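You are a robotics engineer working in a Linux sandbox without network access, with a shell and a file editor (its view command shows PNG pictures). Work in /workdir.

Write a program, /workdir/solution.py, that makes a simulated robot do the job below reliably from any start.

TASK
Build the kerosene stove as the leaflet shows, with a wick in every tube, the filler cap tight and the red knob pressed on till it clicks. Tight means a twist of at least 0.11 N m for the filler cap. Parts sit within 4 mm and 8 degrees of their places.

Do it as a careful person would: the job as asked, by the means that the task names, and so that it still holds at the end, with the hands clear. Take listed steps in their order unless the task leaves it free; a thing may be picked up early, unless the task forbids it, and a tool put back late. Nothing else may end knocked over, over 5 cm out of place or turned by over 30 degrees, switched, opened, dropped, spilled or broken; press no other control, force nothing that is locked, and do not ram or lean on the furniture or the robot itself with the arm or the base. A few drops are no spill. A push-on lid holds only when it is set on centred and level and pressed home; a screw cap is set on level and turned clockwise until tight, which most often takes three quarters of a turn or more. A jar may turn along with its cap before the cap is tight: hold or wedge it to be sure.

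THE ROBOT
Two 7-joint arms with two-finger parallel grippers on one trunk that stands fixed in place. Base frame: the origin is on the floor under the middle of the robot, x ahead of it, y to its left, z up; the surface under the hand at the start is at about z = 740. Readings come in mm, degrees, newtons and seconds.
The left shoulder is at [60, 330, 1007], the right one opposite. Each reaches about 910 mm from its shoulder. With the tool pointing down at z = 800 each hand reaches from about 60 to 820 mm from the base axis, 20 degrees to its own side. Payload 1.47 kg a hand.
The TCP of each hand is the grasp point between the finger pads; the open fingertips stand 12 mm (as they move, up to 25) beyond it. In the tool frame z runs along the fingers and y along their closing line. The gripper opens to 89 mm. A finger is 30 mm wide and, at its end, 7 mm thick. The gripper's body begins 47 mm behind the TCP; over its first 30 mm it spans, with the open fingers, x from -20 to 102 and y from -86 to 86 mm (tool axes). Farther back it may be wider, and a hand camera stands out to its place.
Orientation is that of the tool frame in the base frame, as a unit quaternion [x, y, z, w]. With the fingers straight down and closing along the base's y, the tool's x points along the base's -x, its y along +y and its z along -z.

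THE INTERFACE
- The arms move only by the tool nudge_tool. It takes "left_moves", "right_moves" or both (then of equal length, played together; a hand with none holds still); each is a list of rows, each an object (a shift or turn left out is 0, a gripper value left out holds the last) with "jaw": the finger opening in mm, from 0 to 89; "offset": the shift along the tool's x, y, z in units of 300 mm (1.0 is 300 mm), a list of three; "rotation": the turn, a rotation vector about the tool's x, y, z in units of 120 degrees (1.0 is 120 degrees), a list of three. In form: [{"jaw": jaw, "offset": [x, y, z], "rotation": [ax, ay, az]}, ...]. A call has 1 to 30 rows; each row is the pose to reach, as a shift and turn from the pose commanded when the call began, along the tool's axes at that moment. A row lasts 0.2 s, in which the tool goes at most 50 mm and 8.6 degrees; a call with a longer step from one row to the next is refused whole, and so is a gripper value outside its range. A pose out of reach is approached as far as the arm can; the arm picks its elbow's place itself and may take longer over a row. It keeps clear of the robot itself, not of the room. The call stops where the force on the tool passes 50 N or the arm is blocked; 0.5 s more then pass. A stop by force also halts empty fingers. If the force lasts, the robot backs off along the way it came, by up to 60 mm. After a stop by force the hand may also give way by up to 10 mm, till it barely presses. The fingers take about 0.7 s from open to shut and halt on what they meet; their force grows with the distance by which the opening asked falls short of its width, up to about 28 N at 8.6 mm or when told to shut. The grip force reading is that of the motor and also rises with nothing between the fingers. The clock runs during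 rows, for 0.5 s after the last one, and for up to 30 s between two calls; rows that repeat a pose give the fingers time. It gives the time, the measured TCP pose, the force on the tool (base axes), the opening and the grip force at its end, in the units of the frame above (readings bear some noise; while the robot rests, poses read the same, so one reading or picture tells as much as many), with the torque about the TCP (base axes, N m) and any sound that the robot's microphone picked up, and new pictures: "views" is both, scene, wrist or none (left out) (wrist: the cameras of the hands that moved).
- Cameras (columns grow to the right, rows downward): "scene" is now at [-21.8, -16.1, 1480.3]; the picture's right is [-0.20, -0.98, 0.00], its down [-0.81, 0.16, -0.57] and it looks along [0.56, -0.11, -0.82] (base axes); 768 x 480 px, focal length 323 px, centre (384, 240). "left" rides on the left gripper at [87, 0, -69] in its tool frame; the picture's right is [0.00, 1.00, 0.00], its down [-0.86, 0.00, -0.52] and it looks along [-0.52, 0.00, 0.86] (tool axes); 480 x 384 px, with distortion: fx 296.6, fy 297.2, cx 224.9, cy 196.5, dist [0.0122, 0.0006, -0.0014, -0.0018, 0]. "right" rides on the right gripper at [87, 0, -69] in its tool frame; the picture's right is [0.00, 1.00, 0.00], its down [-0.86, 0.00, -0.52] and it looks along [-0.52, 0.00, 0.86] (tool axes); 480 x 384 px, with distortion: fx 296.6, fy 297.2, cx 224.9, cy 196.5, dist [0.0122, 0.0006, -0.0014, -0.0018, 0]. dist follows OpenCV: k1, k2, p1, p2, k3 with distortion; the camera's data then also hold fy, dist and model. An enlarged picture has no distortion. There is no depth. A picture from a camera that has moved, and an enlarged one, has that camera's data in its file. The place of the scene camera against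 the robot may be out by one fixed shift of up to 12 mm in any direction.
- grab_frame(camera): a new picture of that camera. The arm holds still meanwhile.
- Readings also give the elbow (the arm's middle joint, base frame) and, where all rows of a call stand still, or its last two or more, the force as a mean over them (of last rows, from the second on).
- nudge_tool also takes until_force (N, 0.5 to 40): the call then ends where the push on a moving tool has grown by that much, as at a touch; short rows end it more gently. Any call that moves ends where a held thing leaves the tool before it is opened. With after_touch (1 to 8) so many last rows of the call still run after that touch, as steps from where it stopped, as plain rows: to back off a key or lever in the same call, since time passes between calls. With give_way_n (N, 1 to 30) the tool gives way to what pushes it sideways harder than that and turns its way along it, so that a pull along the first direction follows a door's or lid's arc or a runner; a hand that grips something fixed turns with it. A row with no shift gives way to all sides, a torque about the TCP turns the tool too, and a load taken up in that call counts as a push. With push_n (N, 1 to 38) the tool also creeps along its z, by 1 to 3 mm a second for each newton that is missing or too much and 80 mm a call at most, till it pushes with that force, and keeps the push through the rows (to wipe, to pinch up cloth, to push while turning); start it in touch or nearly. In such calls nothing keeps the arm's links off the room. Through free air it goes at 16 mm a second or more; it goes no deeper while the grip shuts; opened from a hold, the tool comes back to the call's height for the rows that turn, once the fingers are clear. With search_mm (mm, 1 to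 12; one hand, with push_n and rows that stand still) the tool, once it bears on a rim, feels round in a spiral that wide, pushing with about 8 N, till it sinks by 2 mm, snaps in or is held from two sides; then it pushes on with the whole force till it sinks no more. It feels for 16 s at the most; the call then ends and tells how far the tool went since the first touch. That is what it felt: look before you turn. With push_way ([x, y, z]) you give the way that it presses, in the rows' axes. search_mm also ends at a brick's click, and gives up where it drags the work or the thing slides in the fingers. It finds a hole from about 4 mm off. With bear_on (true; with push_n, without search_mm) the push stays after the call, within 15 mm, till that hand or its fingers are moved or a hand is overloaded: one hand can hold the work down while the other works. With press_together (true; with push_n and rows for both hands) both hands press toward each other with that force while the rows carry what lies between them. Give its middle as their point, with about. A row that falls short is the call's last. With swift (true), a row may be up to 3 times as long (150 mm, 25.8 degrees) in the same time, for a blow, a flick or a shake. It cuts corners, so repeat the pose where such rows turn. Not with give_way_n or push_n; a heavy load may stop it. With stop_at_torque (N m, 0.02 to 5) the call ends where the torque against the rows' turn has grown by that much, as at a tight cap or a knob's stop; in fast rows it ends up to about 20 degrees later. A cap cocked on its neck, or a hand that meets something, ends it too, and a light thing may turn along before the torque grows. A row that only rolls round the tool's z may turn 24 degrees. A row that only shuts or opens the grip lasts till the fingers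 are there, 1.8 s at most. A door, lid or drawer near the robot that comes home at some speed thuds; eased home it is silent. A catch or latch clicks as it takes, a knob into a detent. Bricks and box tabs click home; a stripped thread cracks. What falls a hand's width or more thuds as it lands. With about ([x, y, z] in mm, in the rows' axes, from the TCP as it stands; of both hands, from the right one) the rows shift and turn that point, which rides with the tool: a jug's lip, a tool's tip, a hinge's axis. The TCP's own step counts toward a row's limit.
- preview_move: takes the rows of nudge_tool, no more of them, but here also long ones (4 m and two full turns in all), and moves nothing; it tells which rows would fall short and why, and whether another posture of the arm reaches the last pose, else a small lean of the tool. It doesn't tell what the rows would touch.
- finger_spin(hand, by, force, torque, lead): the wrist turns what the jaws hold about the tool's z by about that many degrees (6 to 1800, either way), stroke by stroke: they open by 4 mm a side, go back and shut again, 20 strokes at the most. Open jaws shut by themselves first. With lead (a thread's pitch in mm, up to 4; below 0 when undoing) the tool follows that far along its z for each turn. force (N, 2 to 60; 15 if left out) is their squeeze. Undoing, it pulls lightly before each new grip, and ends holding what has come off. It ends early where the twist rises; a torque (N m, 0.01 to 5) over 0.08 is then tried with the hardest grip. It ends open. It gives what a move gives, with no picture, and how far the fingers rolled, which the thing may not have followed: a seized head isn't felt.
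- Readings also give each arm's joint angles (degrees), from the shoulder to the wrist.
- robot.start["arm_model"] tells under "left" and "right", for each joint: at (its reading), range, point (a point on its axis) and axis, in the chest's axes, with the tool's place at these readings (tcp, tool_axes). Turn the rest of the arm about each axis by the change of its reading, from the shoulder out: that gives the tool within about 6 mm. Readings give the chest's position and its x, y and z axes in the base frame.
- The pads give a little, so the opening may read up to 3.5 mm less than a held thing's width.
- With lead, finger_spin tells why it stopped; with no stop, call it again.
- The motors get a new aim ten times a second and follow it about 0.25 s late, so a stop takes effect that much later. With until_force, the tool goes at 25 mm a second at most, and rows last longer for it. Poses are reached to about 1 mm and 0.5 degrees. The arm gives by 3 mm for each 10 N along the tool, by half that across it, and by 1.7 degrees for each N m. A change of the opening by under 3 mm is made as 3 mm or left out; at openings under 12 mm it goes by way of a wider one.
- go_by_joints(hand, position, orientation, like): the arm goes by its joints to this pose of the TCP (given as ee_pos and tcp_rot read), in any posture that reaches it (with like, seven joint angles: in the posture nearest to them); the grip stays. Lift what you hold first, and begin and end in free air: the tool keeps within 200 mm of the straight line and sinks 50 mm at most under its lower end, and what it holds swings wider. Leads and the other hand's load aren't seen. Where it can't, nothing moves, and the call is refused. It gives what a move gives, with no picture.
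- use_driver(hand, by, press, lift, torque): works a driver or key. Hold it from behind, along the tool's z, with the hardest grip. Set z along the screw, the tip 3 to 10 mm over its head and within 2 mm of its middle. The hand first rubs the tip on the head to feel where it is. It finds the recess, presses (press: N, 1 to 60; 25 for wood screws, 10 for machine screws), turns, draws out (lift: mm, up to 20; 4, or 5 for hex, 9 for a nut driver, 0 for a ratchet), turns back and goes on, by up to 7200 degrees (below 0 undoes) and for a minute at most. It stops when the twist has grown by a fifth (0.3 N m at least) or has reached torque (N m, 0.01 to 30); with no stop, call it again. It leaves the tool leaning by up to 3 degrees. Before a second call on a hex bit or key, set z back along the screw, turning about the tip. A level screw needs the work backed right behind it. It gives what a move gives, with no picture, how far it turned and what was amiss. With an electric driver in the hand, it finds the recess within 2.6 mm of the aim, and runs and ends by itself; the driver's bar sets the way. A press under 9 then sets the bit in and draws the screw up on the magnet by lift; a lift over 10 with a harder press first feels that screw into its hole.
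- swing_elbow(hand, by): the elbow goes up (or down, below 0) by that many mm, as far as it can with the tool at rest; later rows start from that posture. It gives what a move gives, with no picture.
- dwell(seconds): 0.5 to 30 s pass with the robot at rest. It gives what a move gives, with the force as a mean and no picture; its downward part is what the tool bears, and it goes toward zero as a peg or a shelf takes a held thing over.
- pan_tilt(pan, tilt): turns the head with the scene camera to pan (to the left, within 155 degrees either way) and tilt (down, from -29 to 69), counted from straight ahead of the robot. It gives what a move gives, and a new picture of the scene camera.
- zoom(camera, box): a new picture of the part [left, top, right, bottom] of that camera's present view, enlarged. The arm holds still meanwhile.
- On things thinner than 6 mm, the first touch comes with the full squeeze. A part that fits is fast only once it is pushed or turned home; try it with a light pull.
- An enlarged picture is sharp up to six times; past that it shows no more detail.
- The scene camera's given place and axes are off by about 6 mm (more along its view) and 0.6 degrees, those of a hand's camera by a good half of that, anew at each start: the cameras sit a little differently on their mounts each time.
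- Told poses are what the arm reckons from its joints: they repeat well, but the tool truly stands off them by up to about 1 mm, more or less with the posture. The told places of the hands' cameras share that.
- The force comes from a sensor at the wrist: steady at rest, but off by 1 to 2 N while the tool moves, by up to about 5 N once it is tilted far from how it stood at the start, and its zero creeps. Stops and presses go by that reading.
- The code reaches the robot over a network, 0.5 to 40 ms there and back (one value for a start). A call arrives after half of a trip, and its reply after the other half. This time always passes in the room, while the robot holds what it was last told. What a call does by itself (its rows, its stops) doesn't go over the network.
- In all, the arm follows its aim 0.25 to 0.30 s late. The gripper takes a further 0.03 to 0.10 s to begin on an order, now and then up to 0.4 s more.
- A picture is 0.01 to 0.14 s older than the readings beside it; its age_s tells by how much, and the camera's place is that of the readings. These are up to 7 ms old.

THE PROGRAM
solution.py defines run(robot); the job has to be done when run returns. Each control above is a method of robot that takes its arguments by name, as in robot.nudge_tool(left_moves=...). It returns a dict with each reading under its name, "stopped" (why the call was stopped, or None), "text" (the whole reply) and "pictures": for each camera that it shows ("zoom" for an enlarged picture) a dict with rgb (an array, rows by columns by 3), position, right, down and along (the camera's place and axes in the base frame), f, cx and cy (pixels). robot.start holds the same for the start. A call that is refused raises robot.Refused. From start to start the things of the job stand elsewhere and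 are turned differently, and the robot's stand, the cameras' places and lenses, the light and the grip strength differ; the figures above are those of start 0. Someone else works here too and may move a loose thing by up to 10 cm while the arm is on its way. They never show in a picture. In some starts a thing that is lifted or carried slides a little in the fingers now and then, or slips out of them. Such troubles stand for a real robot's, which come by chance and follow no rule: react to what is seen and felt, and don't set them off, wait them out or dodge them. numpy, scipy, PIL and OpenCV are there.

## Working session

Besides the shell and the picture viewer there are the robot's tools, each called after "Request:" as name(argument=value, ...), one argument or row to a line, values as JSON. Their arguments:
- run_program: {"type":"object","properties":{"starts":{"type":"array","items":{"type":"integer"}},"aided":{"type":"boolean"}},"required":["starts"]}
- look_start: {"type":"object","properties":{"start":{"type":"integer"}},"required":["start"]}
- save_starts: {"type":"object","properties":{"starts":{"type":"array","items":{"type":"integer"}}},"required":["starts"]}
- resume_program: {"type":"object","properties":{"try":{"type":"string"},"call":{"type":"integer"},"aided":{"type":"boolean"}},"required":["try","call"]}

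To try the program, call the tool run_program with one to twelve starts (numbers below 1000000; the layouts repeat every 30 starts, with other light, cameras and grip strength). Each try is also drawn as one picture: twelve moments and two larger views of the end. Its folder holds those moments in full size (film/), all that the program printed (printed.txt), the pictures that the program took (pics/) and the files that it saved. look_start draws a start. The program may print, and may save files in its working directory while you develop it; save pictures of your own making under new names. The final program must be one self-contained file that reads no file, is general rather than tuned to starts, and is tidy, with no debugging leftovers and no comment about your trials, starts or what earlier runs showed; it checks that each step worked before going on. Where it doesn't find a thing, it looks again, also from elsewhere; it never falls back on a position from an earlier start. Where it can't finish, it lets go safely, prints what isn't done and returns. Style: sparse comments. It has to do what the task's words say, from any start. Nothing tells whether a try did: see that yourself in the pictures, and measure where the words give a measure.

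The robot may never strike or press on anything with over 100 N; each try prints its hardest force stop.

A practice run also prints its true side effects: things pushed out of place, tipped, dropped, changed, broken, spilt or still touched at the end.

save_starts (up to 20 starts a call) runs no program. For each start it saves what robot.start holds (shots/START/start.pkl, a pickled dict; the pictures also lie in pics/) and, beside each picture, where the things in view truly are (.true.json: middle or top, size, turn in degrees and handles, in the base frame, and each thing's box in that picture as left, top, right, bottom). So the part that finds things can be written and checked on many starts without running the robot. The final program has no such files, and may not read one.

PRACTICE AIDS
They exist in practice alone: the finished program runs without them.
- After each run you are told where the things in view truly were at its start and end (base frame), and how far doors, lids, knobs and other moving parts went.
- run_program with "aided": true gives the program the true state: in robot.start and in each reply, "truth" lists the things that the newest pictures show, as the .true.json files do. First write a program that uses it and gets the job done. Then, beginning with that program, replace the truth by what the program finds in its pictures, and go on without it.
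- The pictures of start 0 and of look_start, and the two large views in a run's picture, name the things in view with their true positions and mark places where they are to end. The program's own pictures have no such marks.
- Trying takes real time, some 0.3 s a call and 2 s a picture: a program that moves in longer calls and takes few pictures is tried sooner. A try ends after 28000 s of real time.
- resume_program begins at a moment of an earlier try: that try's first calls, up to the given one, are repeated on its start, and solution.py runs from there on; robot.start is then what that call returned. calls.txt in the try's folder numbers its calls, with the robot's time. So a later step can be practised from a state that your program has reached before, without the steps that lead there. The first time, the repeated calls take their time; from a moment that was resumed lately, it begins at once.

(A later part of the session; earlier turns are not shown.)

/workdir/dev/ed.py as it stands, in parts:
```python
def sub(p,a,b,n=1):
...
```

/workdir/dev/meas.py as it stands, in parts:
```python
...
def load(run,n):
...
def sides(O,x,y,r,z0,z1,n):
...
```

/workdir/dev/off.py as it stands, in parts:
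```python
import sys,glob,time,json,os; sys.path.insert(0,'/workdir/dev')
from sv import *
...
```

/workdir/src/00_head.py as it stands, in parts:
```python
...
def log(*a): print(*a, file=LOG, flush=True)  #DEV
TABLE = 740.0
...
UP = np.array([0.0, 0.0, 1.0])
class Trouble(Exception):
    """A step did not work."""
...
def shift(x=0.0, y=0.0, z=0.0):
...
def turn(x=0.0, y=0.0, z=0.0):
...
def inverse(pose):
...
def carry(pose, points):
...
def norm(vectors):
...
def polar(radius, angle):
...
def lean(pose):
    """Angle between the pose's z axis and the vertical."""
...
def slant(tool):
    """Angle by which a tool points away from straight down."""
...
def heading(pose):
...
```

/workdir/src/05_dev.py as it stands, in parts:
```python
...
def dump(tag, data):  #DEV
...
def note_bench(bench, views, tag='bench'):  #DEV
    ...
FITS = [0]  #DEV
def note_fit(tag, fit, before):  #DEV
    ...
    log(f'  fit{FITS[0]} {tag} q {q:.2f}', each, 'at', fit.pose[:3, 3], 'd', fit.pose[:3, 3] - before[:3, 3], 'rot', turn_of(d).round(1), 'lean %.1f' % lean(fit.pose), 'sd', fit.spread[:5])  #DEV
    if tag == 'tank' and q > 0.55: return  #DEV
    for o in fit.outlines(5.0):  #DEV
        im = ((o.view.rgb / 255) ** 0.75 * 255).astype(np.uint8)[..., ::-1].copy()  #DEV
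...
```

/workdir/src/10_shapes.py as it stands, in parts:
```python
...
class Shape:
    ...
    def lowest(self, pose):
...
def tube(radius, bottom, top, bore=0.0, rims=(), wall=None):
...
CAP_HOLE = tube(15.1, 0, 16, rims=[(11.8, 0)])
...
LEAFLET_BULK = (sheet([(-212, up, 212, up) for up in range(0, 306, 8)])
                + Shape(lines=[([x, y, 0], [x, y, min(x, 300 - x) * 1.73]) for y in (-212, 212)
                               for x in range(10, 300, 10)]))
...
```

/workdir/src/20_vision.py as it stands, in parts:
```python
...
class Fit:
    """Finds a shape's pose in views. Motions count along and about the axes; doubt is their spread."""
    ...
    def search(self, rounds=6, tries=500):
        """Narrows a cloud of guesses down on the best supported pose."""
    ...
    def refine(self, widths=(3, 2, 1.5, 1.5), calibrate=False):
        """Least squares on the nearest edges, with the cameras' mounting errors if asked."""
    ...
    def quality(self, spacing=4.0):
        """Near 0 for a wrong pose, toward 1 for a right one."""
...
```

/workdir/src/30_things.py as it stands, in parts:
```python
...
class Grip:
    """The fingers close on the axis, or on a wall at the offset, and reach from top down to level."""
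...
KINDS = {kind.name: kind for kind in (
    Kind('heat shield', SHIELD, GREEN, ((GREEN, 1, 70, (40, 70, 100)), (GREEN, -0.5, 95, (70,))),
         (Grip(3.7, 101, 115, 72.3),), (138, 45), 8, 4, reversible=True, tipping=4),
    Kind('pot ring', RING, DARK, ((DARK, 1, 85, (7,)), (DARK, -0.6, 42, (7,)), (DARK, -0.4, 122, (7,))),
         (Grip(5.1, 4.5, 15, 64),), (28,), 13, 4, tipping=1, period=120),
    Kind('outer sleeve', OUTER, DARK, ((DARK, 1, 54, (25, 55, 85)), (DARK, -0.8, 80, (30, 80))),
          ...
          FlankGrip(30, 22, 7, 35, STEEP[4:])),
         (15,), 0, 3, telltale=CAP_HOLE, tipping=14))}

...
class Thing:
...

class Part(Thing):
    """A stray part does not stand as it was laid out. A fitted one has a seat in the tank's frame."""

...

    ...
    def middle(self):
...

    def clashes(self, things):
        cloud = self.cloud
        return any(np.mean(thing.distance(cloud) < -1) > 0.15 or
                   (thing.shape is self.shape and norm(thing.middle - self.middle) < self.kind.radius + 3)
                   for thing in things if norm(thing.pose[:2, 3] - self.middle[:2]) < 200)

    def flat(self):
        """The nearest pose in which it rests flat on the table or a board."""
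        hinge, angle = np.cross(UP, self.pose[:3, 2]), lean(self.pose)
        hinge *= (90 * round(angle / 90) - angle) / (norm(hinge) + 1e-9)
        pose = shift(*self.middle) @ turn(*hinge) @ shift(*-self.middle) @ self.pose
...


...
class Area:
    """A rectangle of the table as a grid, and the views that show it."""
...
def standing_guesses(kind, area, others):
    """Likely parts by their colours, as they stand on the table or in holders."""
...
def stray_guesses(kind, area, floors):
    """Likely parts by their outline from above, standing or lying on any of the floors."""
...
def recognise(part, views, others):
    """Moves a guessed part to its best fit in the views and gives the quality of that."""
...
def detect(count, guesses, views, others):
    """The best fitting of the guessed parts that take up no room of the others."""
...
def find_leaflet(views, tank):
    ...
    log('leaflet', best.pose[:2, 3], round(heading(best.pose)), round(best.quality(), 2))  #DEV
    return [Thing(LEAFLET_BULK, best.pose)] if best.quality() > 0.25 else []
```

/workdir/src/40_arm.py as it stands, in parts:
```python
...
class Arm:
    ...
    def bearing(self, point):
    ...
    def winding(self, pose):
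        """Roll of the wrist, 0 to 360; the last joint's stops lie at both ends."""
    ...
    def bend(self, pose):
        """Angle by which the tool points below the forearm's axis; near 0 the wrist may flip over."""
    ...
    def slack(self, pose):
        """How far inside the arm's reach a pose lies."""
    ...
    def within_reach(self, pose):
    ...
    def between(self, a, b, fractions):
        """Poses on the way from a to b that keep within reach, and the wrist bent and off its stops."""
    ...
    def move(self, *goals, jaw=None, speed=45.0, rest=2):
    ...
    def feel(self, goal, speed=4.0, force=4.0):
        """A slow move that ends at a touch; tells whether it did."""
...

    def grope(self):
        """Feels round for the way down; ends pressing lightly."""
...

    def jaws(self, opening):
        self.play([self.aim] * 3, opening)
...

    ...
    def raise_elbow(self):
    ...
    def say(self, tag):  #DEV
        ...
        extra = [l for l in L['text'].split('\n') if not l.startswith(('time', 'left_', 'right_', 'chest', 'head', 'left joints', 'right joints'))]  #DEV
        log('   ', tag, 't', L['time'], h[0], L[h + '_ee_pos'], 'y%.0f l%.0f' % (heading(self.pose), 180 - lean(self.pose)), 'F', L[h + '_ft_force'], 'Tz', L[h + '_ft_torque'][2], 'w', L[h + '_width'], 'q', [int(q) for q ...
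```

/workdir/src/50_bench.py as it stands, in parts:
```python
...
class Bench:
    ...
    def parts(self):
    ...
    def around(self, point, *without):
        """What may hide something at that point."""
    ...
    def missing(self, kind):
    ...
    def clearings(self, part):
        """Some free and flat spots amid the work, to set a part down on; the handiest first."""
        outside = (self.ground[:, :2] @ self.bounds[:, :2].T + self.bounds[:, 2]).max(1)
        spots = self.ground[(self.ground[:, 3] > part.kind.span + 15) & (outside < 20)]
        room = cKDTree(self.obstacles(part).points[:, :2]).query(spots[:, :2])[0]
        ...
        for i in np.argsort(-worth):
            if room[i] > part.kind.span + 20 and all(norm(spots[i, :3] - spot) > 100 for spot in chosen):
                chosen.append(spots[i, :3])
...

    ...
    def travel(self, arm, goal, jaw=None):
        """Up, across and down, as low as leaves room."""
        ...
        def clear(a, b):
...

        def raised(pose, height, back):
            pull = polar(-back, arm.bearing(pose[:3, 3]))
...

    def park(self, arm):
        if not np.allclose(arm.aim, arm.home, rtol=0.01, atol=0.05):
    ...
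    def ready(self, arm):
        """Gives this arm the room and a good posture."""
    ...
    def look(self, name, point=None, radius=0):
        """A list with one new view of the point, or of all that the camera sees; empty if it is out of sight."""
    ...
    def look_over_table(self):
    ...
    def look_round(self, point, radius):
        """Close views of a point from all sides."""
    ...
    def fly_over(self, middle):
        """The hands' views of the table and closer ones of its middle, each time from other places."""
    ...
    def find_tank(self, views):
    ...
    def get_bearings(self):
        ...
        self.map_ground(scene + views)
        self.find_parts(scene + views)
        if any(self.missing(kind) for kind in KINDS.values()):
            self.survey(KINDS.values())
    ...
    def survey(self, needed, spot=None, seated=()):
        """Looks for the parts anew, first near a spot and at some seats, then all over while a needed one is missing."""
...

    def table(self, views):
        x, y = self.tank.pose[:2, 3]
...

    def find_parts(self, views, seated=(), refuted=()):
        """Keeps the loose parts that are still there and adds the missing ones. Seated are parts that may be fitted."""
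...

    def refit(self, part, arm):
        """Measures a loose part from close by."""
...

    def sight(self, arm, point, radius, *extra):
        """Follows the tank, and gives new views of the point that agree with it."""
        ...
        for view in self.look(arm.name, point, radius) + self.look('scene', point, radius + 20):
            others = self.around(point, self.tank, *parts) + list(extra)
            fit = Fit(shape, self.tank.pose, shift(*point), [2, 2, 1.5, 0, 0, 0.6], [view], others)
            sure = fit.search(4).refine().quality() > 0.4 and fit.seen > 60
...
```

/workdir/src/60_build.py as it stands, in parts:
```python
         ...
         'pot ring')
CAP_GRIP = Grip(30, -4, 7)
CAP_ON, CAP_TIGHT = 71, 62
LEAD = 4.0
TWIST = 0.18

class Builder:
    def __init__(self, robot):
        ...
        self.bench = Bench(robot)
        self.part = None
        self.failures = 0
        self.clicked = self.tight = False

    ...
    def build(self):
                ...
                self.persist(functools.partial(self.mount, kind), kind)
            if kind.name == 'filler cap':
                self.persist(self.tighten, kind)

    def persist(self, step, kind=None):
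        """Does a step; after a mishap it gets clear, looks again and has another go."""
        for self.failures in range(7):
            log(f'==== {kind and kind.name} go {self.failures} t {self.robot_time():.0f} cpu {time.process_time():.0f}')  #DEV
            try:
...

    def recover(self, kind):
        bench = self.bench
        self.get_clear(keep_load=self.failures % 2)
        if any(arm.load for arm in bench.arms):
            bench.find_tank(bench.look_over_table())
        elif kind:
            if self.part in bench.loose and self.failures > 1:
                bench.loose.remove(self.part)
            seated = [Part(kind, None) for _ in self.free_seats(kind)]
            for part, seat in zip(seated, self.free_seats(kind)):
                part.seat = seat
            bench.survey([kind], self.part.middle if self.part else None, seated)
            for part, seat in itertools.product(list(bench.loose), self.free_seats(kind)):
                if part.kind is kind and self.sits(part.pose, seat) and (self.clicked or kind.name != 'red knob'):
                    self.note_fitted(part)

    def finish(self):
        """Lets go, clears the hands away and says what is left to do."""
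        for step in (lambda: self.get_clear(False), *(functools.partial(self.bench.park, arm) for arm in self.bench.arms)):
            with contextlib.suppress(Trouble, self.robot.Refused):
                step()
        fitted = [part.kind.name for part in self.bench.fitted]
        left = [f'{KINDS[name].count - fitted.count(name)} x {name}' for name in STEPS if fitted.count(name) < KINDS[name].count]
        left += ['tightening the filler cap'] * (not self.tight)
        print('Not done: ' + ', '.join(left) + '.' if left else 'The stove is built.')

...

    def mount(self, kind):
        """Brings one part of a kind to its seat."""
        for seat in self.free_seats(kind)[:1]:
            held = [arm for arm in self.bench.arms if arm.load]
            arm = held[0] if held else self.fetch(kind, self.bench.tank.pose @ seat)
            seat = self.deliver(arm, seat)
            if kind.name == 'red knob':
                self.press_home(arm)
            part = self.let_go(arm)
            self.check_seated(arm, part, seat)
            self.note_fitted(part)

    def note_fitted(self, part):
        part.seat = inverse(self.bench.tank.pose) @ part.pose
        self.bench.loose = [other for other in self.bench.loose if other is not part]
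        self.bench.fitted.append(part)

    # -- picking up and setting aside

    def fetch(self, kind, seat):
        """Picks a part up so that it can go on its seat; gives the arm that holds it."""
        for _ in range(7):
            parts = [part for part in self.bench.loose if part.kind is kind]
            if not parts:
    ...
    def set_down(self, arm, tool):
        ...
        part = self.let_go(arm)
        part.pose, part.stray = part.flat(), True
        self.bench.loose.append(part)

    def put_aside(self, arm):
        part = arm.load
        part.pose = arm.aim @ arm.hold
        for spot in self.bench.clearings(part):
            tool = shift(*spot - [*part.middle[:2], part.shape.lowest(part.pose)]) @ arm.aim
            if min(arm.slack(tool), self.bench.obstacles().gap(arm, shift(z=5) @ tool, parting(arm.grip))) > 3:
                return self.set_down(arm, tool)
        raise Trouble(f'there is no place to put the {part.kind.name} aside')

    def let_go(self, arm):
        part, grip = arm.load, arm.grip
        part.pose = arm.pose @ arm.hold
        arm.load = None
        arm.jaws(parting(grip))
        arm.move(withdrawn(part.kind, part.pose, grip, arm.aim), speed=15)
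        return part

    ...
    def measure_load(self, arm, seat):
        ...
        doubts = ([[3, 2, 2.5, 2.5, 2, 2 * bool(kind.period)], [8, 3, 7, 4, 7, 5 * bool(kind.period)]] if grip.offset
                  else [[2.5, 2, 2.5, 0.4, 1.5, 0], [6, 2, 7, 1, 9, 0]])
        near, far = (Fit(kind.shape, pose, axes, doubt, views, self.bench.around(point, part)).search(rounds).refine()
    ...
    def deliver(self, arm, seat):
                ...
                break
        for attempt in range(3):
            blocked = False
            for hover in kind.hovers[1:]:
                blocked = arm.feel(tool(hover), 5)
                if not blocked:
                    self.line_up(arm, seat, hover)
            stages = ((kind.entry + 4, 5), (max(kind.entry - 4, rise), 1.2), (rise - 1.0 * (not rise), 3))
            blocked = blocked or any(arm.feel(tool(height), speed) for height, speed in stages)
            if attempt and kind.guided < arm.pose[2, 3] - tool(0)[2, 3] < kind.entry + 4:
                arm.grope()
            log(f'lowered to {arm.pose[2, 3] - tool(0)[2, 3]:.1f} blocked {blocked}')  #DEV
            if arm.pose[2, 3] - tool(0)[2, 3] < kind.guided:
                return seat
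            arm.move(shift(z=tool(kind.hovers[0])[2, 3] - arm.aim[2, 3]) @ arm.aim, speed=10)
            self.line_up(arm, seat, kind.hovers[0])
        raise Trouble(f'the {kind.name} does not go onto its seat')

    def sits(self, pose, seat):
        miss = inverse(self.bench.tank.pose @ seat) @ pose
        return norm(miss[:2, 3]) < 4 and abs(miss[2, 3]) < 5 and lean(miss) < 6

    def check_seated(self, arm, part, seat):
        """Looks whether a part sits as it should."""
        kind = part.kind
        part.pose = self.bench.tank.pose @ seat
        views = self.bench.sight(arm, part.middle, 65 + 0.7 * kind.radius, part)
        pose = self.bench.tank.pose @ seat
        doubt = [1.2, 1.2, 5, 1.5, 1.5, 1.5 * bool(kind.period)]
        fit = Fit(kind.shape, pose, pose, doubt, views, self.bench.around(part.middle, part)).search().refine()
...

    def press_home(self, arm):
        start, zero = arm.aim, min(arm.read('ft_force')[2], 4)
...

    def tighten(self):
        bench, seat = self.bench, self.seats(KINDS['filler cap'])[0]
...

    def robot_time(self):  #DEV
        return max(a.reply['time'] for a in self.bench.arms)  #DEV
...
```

```bash
cd /workdir && cat > /tmp/e1.py <<'EOF'
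import sys; sys.path.insert(0,'/workdir/dev')
from ed import *
# ---- travel with side exits
between('50_bench.py','        def raised(pose, height, back):','    def park(self, arm):','''        def exits(pose, height, sideways):
            """The free ways from a pose up to that height."""
            def raised(low, back=0):
                return arm.within_reach(shift(*polar(-back, arm.bearing(low[:3, 3])), height - low[2, 3]) @ low)

            ways = [[pose, raised(pose)]] + [[pose, raised(pose), raised(pose, 80)]] * sideways
            asides = [shift(*polar(110, angle)) @ pose for angle in range(0, 360, 45) if sideways]
            ways += [[pose, aside, raised(aside)] for aside in asides if arm.slack(aside) > 5]
            return [way for way in ways if all(clear(a, b) for a, b in zip(way, way[1:]))]

        for sideways, height in itertools.product((False, True), np.arange(max(start[2, 3], goal[2, 3]), 1250, 20)):
            for up, down in itertools.product(exits(start, height, sideways), exits(goal, height, sideways)):
                if clear(up[-1], down[-1]):
                    log(f'  travel {arm.name} at {height:.0f} {len(up)} {len(down)} to', goal[:3, 3])  #DEV
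                    way = up + down[::-1]
                    arm.move(*[b for a, b in zip(way, way[1:]) if not np.allclose(a, b, atol=0.001)] or [goal], jaw=jaw)
                    return arm.raise_elbow()
        raise Trouble(f'there is no free way for the {arm.name} hand')

''')
sub('50_bench.py','''        spots = self.ground[(self.ground[:, 3] > part.kind.span + 15) & (outside < 20)]''',
'''        size = part.kind.span if lean(part.pose) > 45 else part.kind.radius
        spots = self.ground[(self.ground[:, 3] > min(size + 15, 60)) & (outside < 20)]''')
sub('50_bench.py','if room[i] > part.kind.span + 20 and','if room[i] > size + 20 and')
between('60_build.py','    def put_aside(self, arm):','    def let_go(self, arm):','''    def put_aside(self, arm):
        part = arm.load
        part.pose = arm.aim @ arm.hold
        planner, rest = Planner(self.bench, part), shift(*-part.middle[:2]) @ part.flat()
        for spot in self.bench.clearings(part):
            poses = [shift(*spot - part.shape.lowest(rest) * UP) @ turn(z=angle) @ rest for angle in ANGLES]
            costs = [planner.putting(arm, arm.grip, pose, pose @ inverse(arm.hold), True)[0] for pose in poses]
            if min(costs) < np.inf:
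                return self.set_down(arm, poses[np.argmin(costs)] @ inverse(arm.hold))
        raise Trouble(f'there is no place to put the {part.kind.name} aside')

''')
# ---- pecking
between('40_arm.py','    def grope(self):','    def jaws(self, opening):','')
between('60_build.py','        for attempt in range(3):\n            blocked = False','    def sits(self, pose, seat):','''        for attempt in range(3):
            for hover in kind.hovers[1:]:
                if arm.feel(tool(hover), 5):
                    break
                self.line_up(arm, seat, hover)
            else:
                if self.lower(arm, tool(0), rise, PECKS[:7 if attempt < 1 else None]):
                    return seat
            arm.move(shift(z=tool(kind.hovers[0])[2, 3] - arm.aim[2, 3]) @ arm.aim, speed=10)
            self.line_up(arm, seat, kind.hovers[0])
        raise Trouble(f'the {kind.name} does not go onto its seat')

    def lower(self, arm, tool, rise, pecks):
        """Lowers the held part into its guide, a little aside each time that it meets the rim; tells whether it is in."""
        kind = arm.load.kind
        stages = (kind.entry + 4, 5), (max(kind.entry - 4, rise), 1.2), (rise - 1.0 * (not rise), 3)
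        for i, peck in enumerate(pecks):
            aside = shift(*carry(turn(z=heading(tool)), [*peck, 0])) @ tool
            if i:
                arm.move(shift(z=tool[2, 3] + stages[0][0] - arm.aim[2, 3]) @ arm.aim, speed=5, rest=0)
            any(arm.feel(shift(z=height) @ aside, speed) for height, speed in stages)
            height = arm.pose[2, 3] - tool[2, 3]
            log(f'lowered to {height:.1f} peck {i} off', (arm.pose - aside)[:2, 3])  #DEV
            if not kind.guided < height < kind.entry + 4:
                return height <= kind.guided
        return False

''')
sub('60_build.py','''LEAD = 4.0
''','''PECKS = ([(0, 0)] + [polar(1.3, angle) for angle in (0, 180, 60, 240, 120, 300)]
         + [polar(2.4, angle + half) for angle in (0, 30, 150, 60, 120, 90) for half in (0, 180)])
LEAD = 4.0
''')
sub('60_build.py','''                  else [[2.5, 2, 2.5, 0.4, 1.5, 0], [6, 2, 7, 1, 9, 0]])''','''                  else [[2, 1.5, 0.8 if kind.holder else 2, 0.4, 1, 0], [6, 2, 7, 1, 9, 0]])''')
# ---- second look
between('60_build.py','    def check_seated(self, arm, part, seat):','    def press_home(self, arm):','''    def seen_seated(self, part, seat, views):
        """Tells whether the views show a part on a seat, and notes how it sits."""
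        pose, spin = self.bench.tank.pose @ seat, 1.5 * bool(part.kind.period)
        near, far = (Fit(part.shape, pose, pose, doubt, views, self.bench.around(pose[:3, 3], part)).search().refine()
                     for doubt in ([1.2, 1.2, 1, 0.7, 0.7, spin], [1.5, 1.5, 6, 2, 2, spin]))
        fit = far if far.quality() > near.quality() + 0.04 else near
        log(f'  near {near.quality():.2f} far {far.quality():.2f}')  #DEV
        note_fit('seated', fit, pose)  #DEV
        part.pose = fit.pose
        return fit.quality() > 0.3 and self.sits(fit.pose, seat)

    def check_seated(self, arm, part, seat):
        """Looks whether a part sits as it should, in doubt from all sides."""
        bench, radius = self.bench, 65 + 0.7 * part.kind.radius
        part.pose = bench.tank.pose @ seat
        if not self.seen_seated(part, seat, bench.sight(arm, part.middle, radius, part)):
            if not self.seen_seated(part, seat, bench.look_round(part.middle, radius)):
                raise Trouble(f'the {part.kind.name} does not sit in its place')

''')
sub('05_dev.py','''    if tag == 'tank' and q > 0.55: return  #DEV
''','''    if tag != 'tank': dump('fit', dict(n=FITS[0], tag=tag, shape=name_of(fit.shape), start=fit.start, before=before, pose=fit.pose, axes=fit.axes, doubt=fit.doubt, q=q, views=[(v.number, v.pose, v.play) for v in fit.views], others=[(name_of(o.shape), o.pose) for o in fit.others]))  #DEV
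    if tag == 'tank' and q > 0.55: return  #DEV
''')
sub('05_dev.py','FITS = [0]  #DEV','''def name_of(shape): return next((n for n, s in globals().items() if s is shape and n.isupper()), None)  #DEV
FITS = [0]  #DEV''')
sub('40_arm.py',"""'b%.0f' % self.bend(self.pose), extra""","""'b%.0f' % self.bend(self.pose), 'e', (self.pose - self.aim)[:3, 3].round(1), extra""")
EOF
python3 /tmp/e1.py; grep -n "def survey" -A16 src/50_bench.py | head -5; sed -n 1,12p dev/build.py
```

```text
268:    def survey(self, needed, spot=None, seated=()):
269-        """Looks for the parts anew, first near a spot and at some seats, then all over while a needed one is missing."""
270-        refuted = []
271-        for round_ in range(3):
272-            views = self.look_over_table()
import sys,glob,re
# usage: build.py [final] | build.py files...
a=sys.argv[1:]
final=a[:1]==['final']
files=sorted(glob.glob('/workdir/src/[0-9]*.py')) if not a or final else a
t=''.join(open(f).read() for f in files)
if final:
    t='\n'.join(l for l in t.split('\n') if not l.rstrip().endswith('#DEV'))
    t=re.sub(r'\n{4,}','\n\n\n',t).rstrip()+'\n'
open('/workdir/solution.py','w').write(t)
compile(t,'solution.py','exec'); print(len(t.split('\n')),'lines')
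```

```bash
cd /workdir && cat > /tmp/e2.py <<'EOF'
import sys; sys.path.insert(0,'/workdir/dev')
from ed import *
between('30_things.py','    def clashes(self, things):','    def flat(self):','''    def clashes(self, things):
        """Tells whether it takes up the room of one of the things."""
        kind, cloud = self.kind, self.cloud
        hull = Thing(tube(kind.radius, 0, kind.height), self.pose)
        things = [thing for thing in things if norm(thing.pose[:2, 3] - self.middle[:2]) < 300]
        peers = [thing for thing in things if isinstance(thing, Part) and abs(thing.kind.radius - kind.radius) < 6]
        return (any(np.mean(thing.distance(cloud) < -1) > 0.15 for thing in things)
                or any(hull.distance([peer.middle])[0] < 3 for peer in peers))

''')
sub('30_things.py','''class Part(Thing):
''','''class Leaflet(Thing):
    def distance(self, points):
        x, y, z = carry(inverse(self.pose), points).T
        return np.max([0.5 * z - 0.87 * x - 6, np.abs(y) - 212, x - 300], 0)


class Part(Thing):
''')
sub('30_things.py','return [Thing(LEAFLET_BULK, best.pose)]','return [Leaflet(LEAFLET_BULK, best.pose)]')
sub('50_bench.py','''        self.find_parts(scene + views)
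''','''        self.find_parts(scene + views, wary=False)
''')
between('50_bench.py','    def survey(self, needed, spot=None, seated=()):','    def table(self, views):','''    def survey(self, needed, spot=None):
        """Looks for the parts anew, first near a spot, then all over while a needed one is missing."""
        for round_ in range(3):
            views = self.look_over_table()
            self.find_tank(views)
            if spot is not None and not round_:
                views += self.look_round(spot, 150)
            else:
                wide, close = self.fly_over(self.tank.pose[:3, 3])
                self.map_ground(views + wide)
                views += wide + close
            self.find_parts(views, wary=True)
            if not any(self.missing(kind) for kind in needed):
                return

''')
between('50_bench.py','    def find_parts(self, views, seated=(), refuted=()):','    def refit(self, part, arm):','''    def guesses(self, kind, table, strays):
        if not strays:
            return list(itertools.islice(standing_guesses(kind, table, self.parts()), 60))
        stove = Area(table.views, self.tank.pose[:2, 3] - 130, self.tank.pose[:2, 3] + 130)
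        guesses = (stray_guesses(kind, table, TABLE + 9 * np.arange(4))
                   + stray_guesses(kind, stove, TABLE + 9 * np.arange(4, 20)))
        return sorted(guesses, key=lambda guess: -guess[0])

    def find_parts(self, views, wary):
        """Keeps the loose parts that are still there and adds the missing ones. Those in doubt get a closer look."""
        self.loose = [part for part in self.loose if self.still_there(part, views)]
        note_bench(self, views)  #DEV
        table = self.table(views)
        for strays, kind in itertools.product((False, True), KINDS.values()):
            guesses = self.guesses(kind, table, strays) if self.missing(kind) else []
            for _ in range(3):
                others = [thing for thing in self.things() if thing.shape is not kind.holder]
                found = detect(self.missing(kind), guesses, views, others)
                for part in found:
                    guesses = [guess for guess in guesses if not guess[1].clashes([part])]
                    if part.in_holder:
                        self.note_holder(part)
                    if part.in_holder or not (wary or strays or kind.tumbles) or self.confirm(part):
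                        self.loose.append(part)
                        if not part.in_holder: log('  ', part.kind.name, part.middle, 'lean %.1f' % lean(part.pose), 'axis', part.pose[:3, 2])  #DEV
                if not found or not self.missing(kind):
                    break

    def note_holder(self, part):
        self.fixtures = [thing for thing in self.fixtures if norm(thing.pose[:2, 3] - part.pose[:2, 3]) > 15]
        self.fixtures.append(Thing(part.kind.holder, part.pose))

    def confirm(self, part):
        views = self.look_round(part.middle, 25 + part.kind.span)
        dump('close', dict(kind=part.kind.name, pose=part.pose, stray=part.stray, views=[(v.number, v.pose, v.play) for v in views], others=[(name_of(o.shape), o.pose) for o in self.things()]))  #DEV
        quality = recognise(part, views, self.things())
        log(f'   examined {part.kind.name} q {quality:.2f}', part.middle)  #DEV
        return quality > 0.36

''')
between('60_build.py','    def recover(self, kind):','    def finish(self):','''    def recover(self, kind):
        """Gets the hands clear and finds out where the part in work has got to."""
        bench, part = self.bench, self.part
        self.get_clear(keep_load=self.failures % 2)
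        if kind is None:
            return
        bench.find_tank(bench.look_over_table())
        if any(arm.load for arm in bench.arms):
            return
        spot = part and part.middle
        bench.fitted = [other for other in bench.fitted if other is not part]
        bench.loose = [other for other in bench.loose if other is not part or self.failures < 2]
        seat = self.free_seats(kind)[0]
        point = carry(bench.tank.pose @ seat, kind.height / 2 * UP)
        if (part and part not in bench.loose and norm(spot[:2] - point[:2]) < 40
                and self.seen_seated(part, seat, bench.look_round(point, 65 + 0.7 * kind.radius))):
            bench.loose.append(part)
        else:
            bench.survey([kind], spot)
        for self.part, seat in itertools.product([other for other in bench.loose if other.kind is kind], self.free_seats(kind)):
            if self.sits(self.part, seat) and (self.clicked or kind.name != 'red knob'):
                return self.note_fitted(self.part)
        self.part = part

''')
EOF
python3 /tmp/e2.py; grep -h -A0 "seated q" runs/02*/log.txt | head -0; for d in runs/02*; do awk '/==== filler cap/{f=1} /==== wick/{f=0} f&&/seated q/' $d/log.txt | sed 's/.* at //; s/  */ /g' | cut -d' ' -f1-9 | tr '\n' '|'; echo; done
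```

```text
[436.28 49.18 807.4 ] d [-0.21 -0.65 -3.6 ]|[436.52 49.14 801.11] d [ 0.11 -0.87 -0.89] rot|

[700.11 172.48 806.52] d [ 0.14 -0.38 -4.48] rot|[700.68 172.49 800.4 ] d [-0.43 -0.15 -1.6 ]|
[ 520.04 -184.24 806.69] d [-0.32 0.37 -4.31] rot|[ 518.32 -183.73 801.2 ] d [-0.05 -0.09 -0.8|
[569.59 56.09 806.73] d [ 0.32 -0.38 -4.27] rot|[568.68 56.16 800.92] d [-1.16 0.28 -1.08] rot [0.3|
[ 476.04 -106.94 807. ] d [ 0.38 0.17|[ 474.66 -106.75 801.24] d [-0.33 1.06 -0.76] rot|
[574.07 -20.56 806.37] d [-0.09 0.12 -4.63] rot [-0.8|[573.32 -20.7 802.04] d [-0.37 0.4 0.04] rot [-0.1|
[ 568.57 -120.49 806.64] d [ 0.37 -0.33 -4.36]|[ 568.53 -120.88 801.41] d [-0.5 0.67 -0.59] rot|
[ 561.89 -121.57 806.93] d [-0.08 0.46 -4.07] rot|[ 562.77 -121.01 801.18] d [-0.13 0.75 -0.82] rot|
[771.6 -70.08 806.99] d [-0.09 0.58 -4.01] rot [-0.5|[771.33 -69.98 802.04] d [ 0.45 -0.47 0.04] rot|
```

```bash
cd /workdir && cat > /tmp/e3.py <<'EOF'
import sys; sys.path.insert(0,'/workdir/dev')
from ed import *
between('60_build.py','    def recover(self, kind):','    def finish(self):','''    def recover(self, kind):
        """Gets the hands clear and finds out where the part in work has got to."""
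        bench, part = self.bench, self.part
        self.get_clear(keep_load=self.failures % 2)
        if kind is None:
            return
        bench.find_tank(bench.look_over_table())
        if any(arm.load for arm in bench.arms):
            return
        seat, spot = self.free_seats(kind)[0], part and part.middle
        point = carry(bench.tank.pose @ seat, kind.height / 2 * UP)
        at_seat = part is not None and norm(spot[:2] - point[:2]) < 40
        if part in bench.loose and (at_seat or self.failures > 1):
            bench.loose.remove(part)
        if at_seat and self.seen_seated(part, seat, bench.look_round(point, 65 + 0.7 * kind.radius)):
            bench.loose.append(part)
        else:
            bench.survey([kind], spot)

''')
sub('60_build.py','''            if kind.name == 'filler cap':
                self.persist(self.tighten, kind)
''','')
sub('60_build.py','''        for self.failures in range(7):
''','''        self.part = None
        for self.failures in range(7):
''')
sub('60_build.py','''        left += ['tightening the filler cap'] * (not self.tight)
''','')
sub('60_build.py','self.clicked = self.tight = False','self.clicked = False')
between('60_build.py','    def mount(self, kind):','    # -- picking up and setting aside','''    def mount(self, kind):
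        """Fits one more part of a kind."""
        bench = self.bench
        placed = [part for part, seat in itertools.product(bench.loose, self.free_seats(kind))
                  if part.kind is kind and self.sits(part.pose, seat) and (self.clicked or kind.name != 'red knob')]
        self.part = part = placed[0] if placed else self.place(kind, self.free_seats(kind)[0])
        if kind.name == 'filler cap':
            self.tighten(part)
        part.seat = inverse(bench.tank.pose) @ part.pose
        bench.loose.remove(part)
        bench.fitted.append(part)

    def place(self, kind, seat):
        held = [arm for arm in self.bench.arms if arm.load]
        arm = held[0] if held else self.fetch(kind, self.bench.tank.pose @ seat)
        seat = self.deliver(arm, seat)
        if kind.name == 'red knob':
            self.press_home(arm)
        part = self.let_go(arm)
        self.check_seated(arm, part, seat)
        return part

''')
sub('60_build.py','''        part.pose, part.stray = part.flat(), True
        self.bench.loose.append(part)
''','''        part.pose, part.stray = part.flat(), True
''')
sub('60_build.py','''        arm.load = None
        arm.jaws(parting(grip))
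''','''        arm.load = None
        self.bench.loose.append(part)
        arm.jaws(parting(grip))
''')
sub('60_build.py','abs(miss[2, 3]) < 5 and lean(miss) < 6','-9 < miss[2, 3] < 4 and lean(miss) < 6')
sub('60_build.py','bench.sight(arm, part.middle, radius, part)','bench.sight(arm, part.middle, radius)')
sub('50_bench.py','def sight(self, arm, point, radius, *extra):','def sight(self, arm, point, radius):')
sub('50_bench.py','''            others = self.around(point, self.tank, *parts) + list(extra)
''','''            others = self.around(point, self.tank, *parts)
''')
sub('60_build.py','''CAP_GRIP = Grip(30, -4, 7)
CAP_ON, CAP_TIGHT = 71, 62
''','''CAP_GRIP = Grip(30, 0, 11)
CAP_ON, CAP_TIGHT = 67, 61.5
''')
sub('30_things.py','(15,), 0, 3, telltale=CAP_HOLE','(19,), 4, 2.5, telltale=CAP_HOLE')
between('60_build.py','    def tighten(self):','    def robot_time(self):','''    def tighten(self, cap):
        bench, seat = self.bench, self.seats(cap.kind)[0]
        arm, start, length = self.screw_stroke(bench.tank.pose @ seat)
        log('stroke', arm.name, slant(start), arm.winding(start), length)  #DEV
        bench.ready(arm)
        bench.travel(arm, shift(z=45) @ start, 40)
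        start = inverse(bench.tank.pose) @ start
        bench.sight(arm, cap.middle, 80)
        start, axis = bench.tank.pose @ start, (bench.tank.pose @ seat)[:3, 3]
        arm.move(shift(z=45) @ start)
        if arm.feel(start, 5):
            raise Trouble('the fingers met something on the way to the filler cap')
        for _ in range(int(1500 / length) + 1):
            try:
                if self.stroke(arm, start, length, axis):
                    break
            finally:
                arm.jaws(40)
            arm.move(start)
        else:
            raise Trouble('the filler cap does not get tight')
        arm.move(shift(z=45) @ arm.aim, speed=15)
        self.check_seated(arm, cap, shift(z=CAP_TIGHT - CAP_ON) @ seat)

''')
EOF
python3 /tmp/e3.py; python3 dev/build.py; sed -n 1,30p dev/sv.py
```

```text
2087 lines
import pickle,cv2,glob,numpy as np
def survey(s):
    d=pickle.load(open(sorted(glob.glob(f'/workdir/runs/*_start{s}/survey.pkl'))[-1],'rb'))
    for p in d['pics']: p['rgb']=cv2.imdecode(p['rgb'],1)
    return d
def mont(ims,cols,out,s=1,rgb=True):
    if s!=1: ims=[cv2.resize(i,None,fx=s,fy=s,interpolation=cv2.INTER_AREA if s<1 else cv2.INTER_CUBIC) for i in ims]
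    H=max(i.shape[0] for i in ims);W=max(i.shape[1] for i in ims); rows=(len(ims)+cols-1)//cols
    M=np.zeros((rows*H,cols*W,3),np.uint8)
    for k,i in enumerate(ims): M[k//cols*H:k//cols*H+i.shape[0],k%cols*W:k%cols*W+i.shape[1]]=i if i.ndim==3 else i[...,None]
    cv2.imwrite(f'/workdir/view/{out}.png',M[:,:,::-1] if rgb else M)
```

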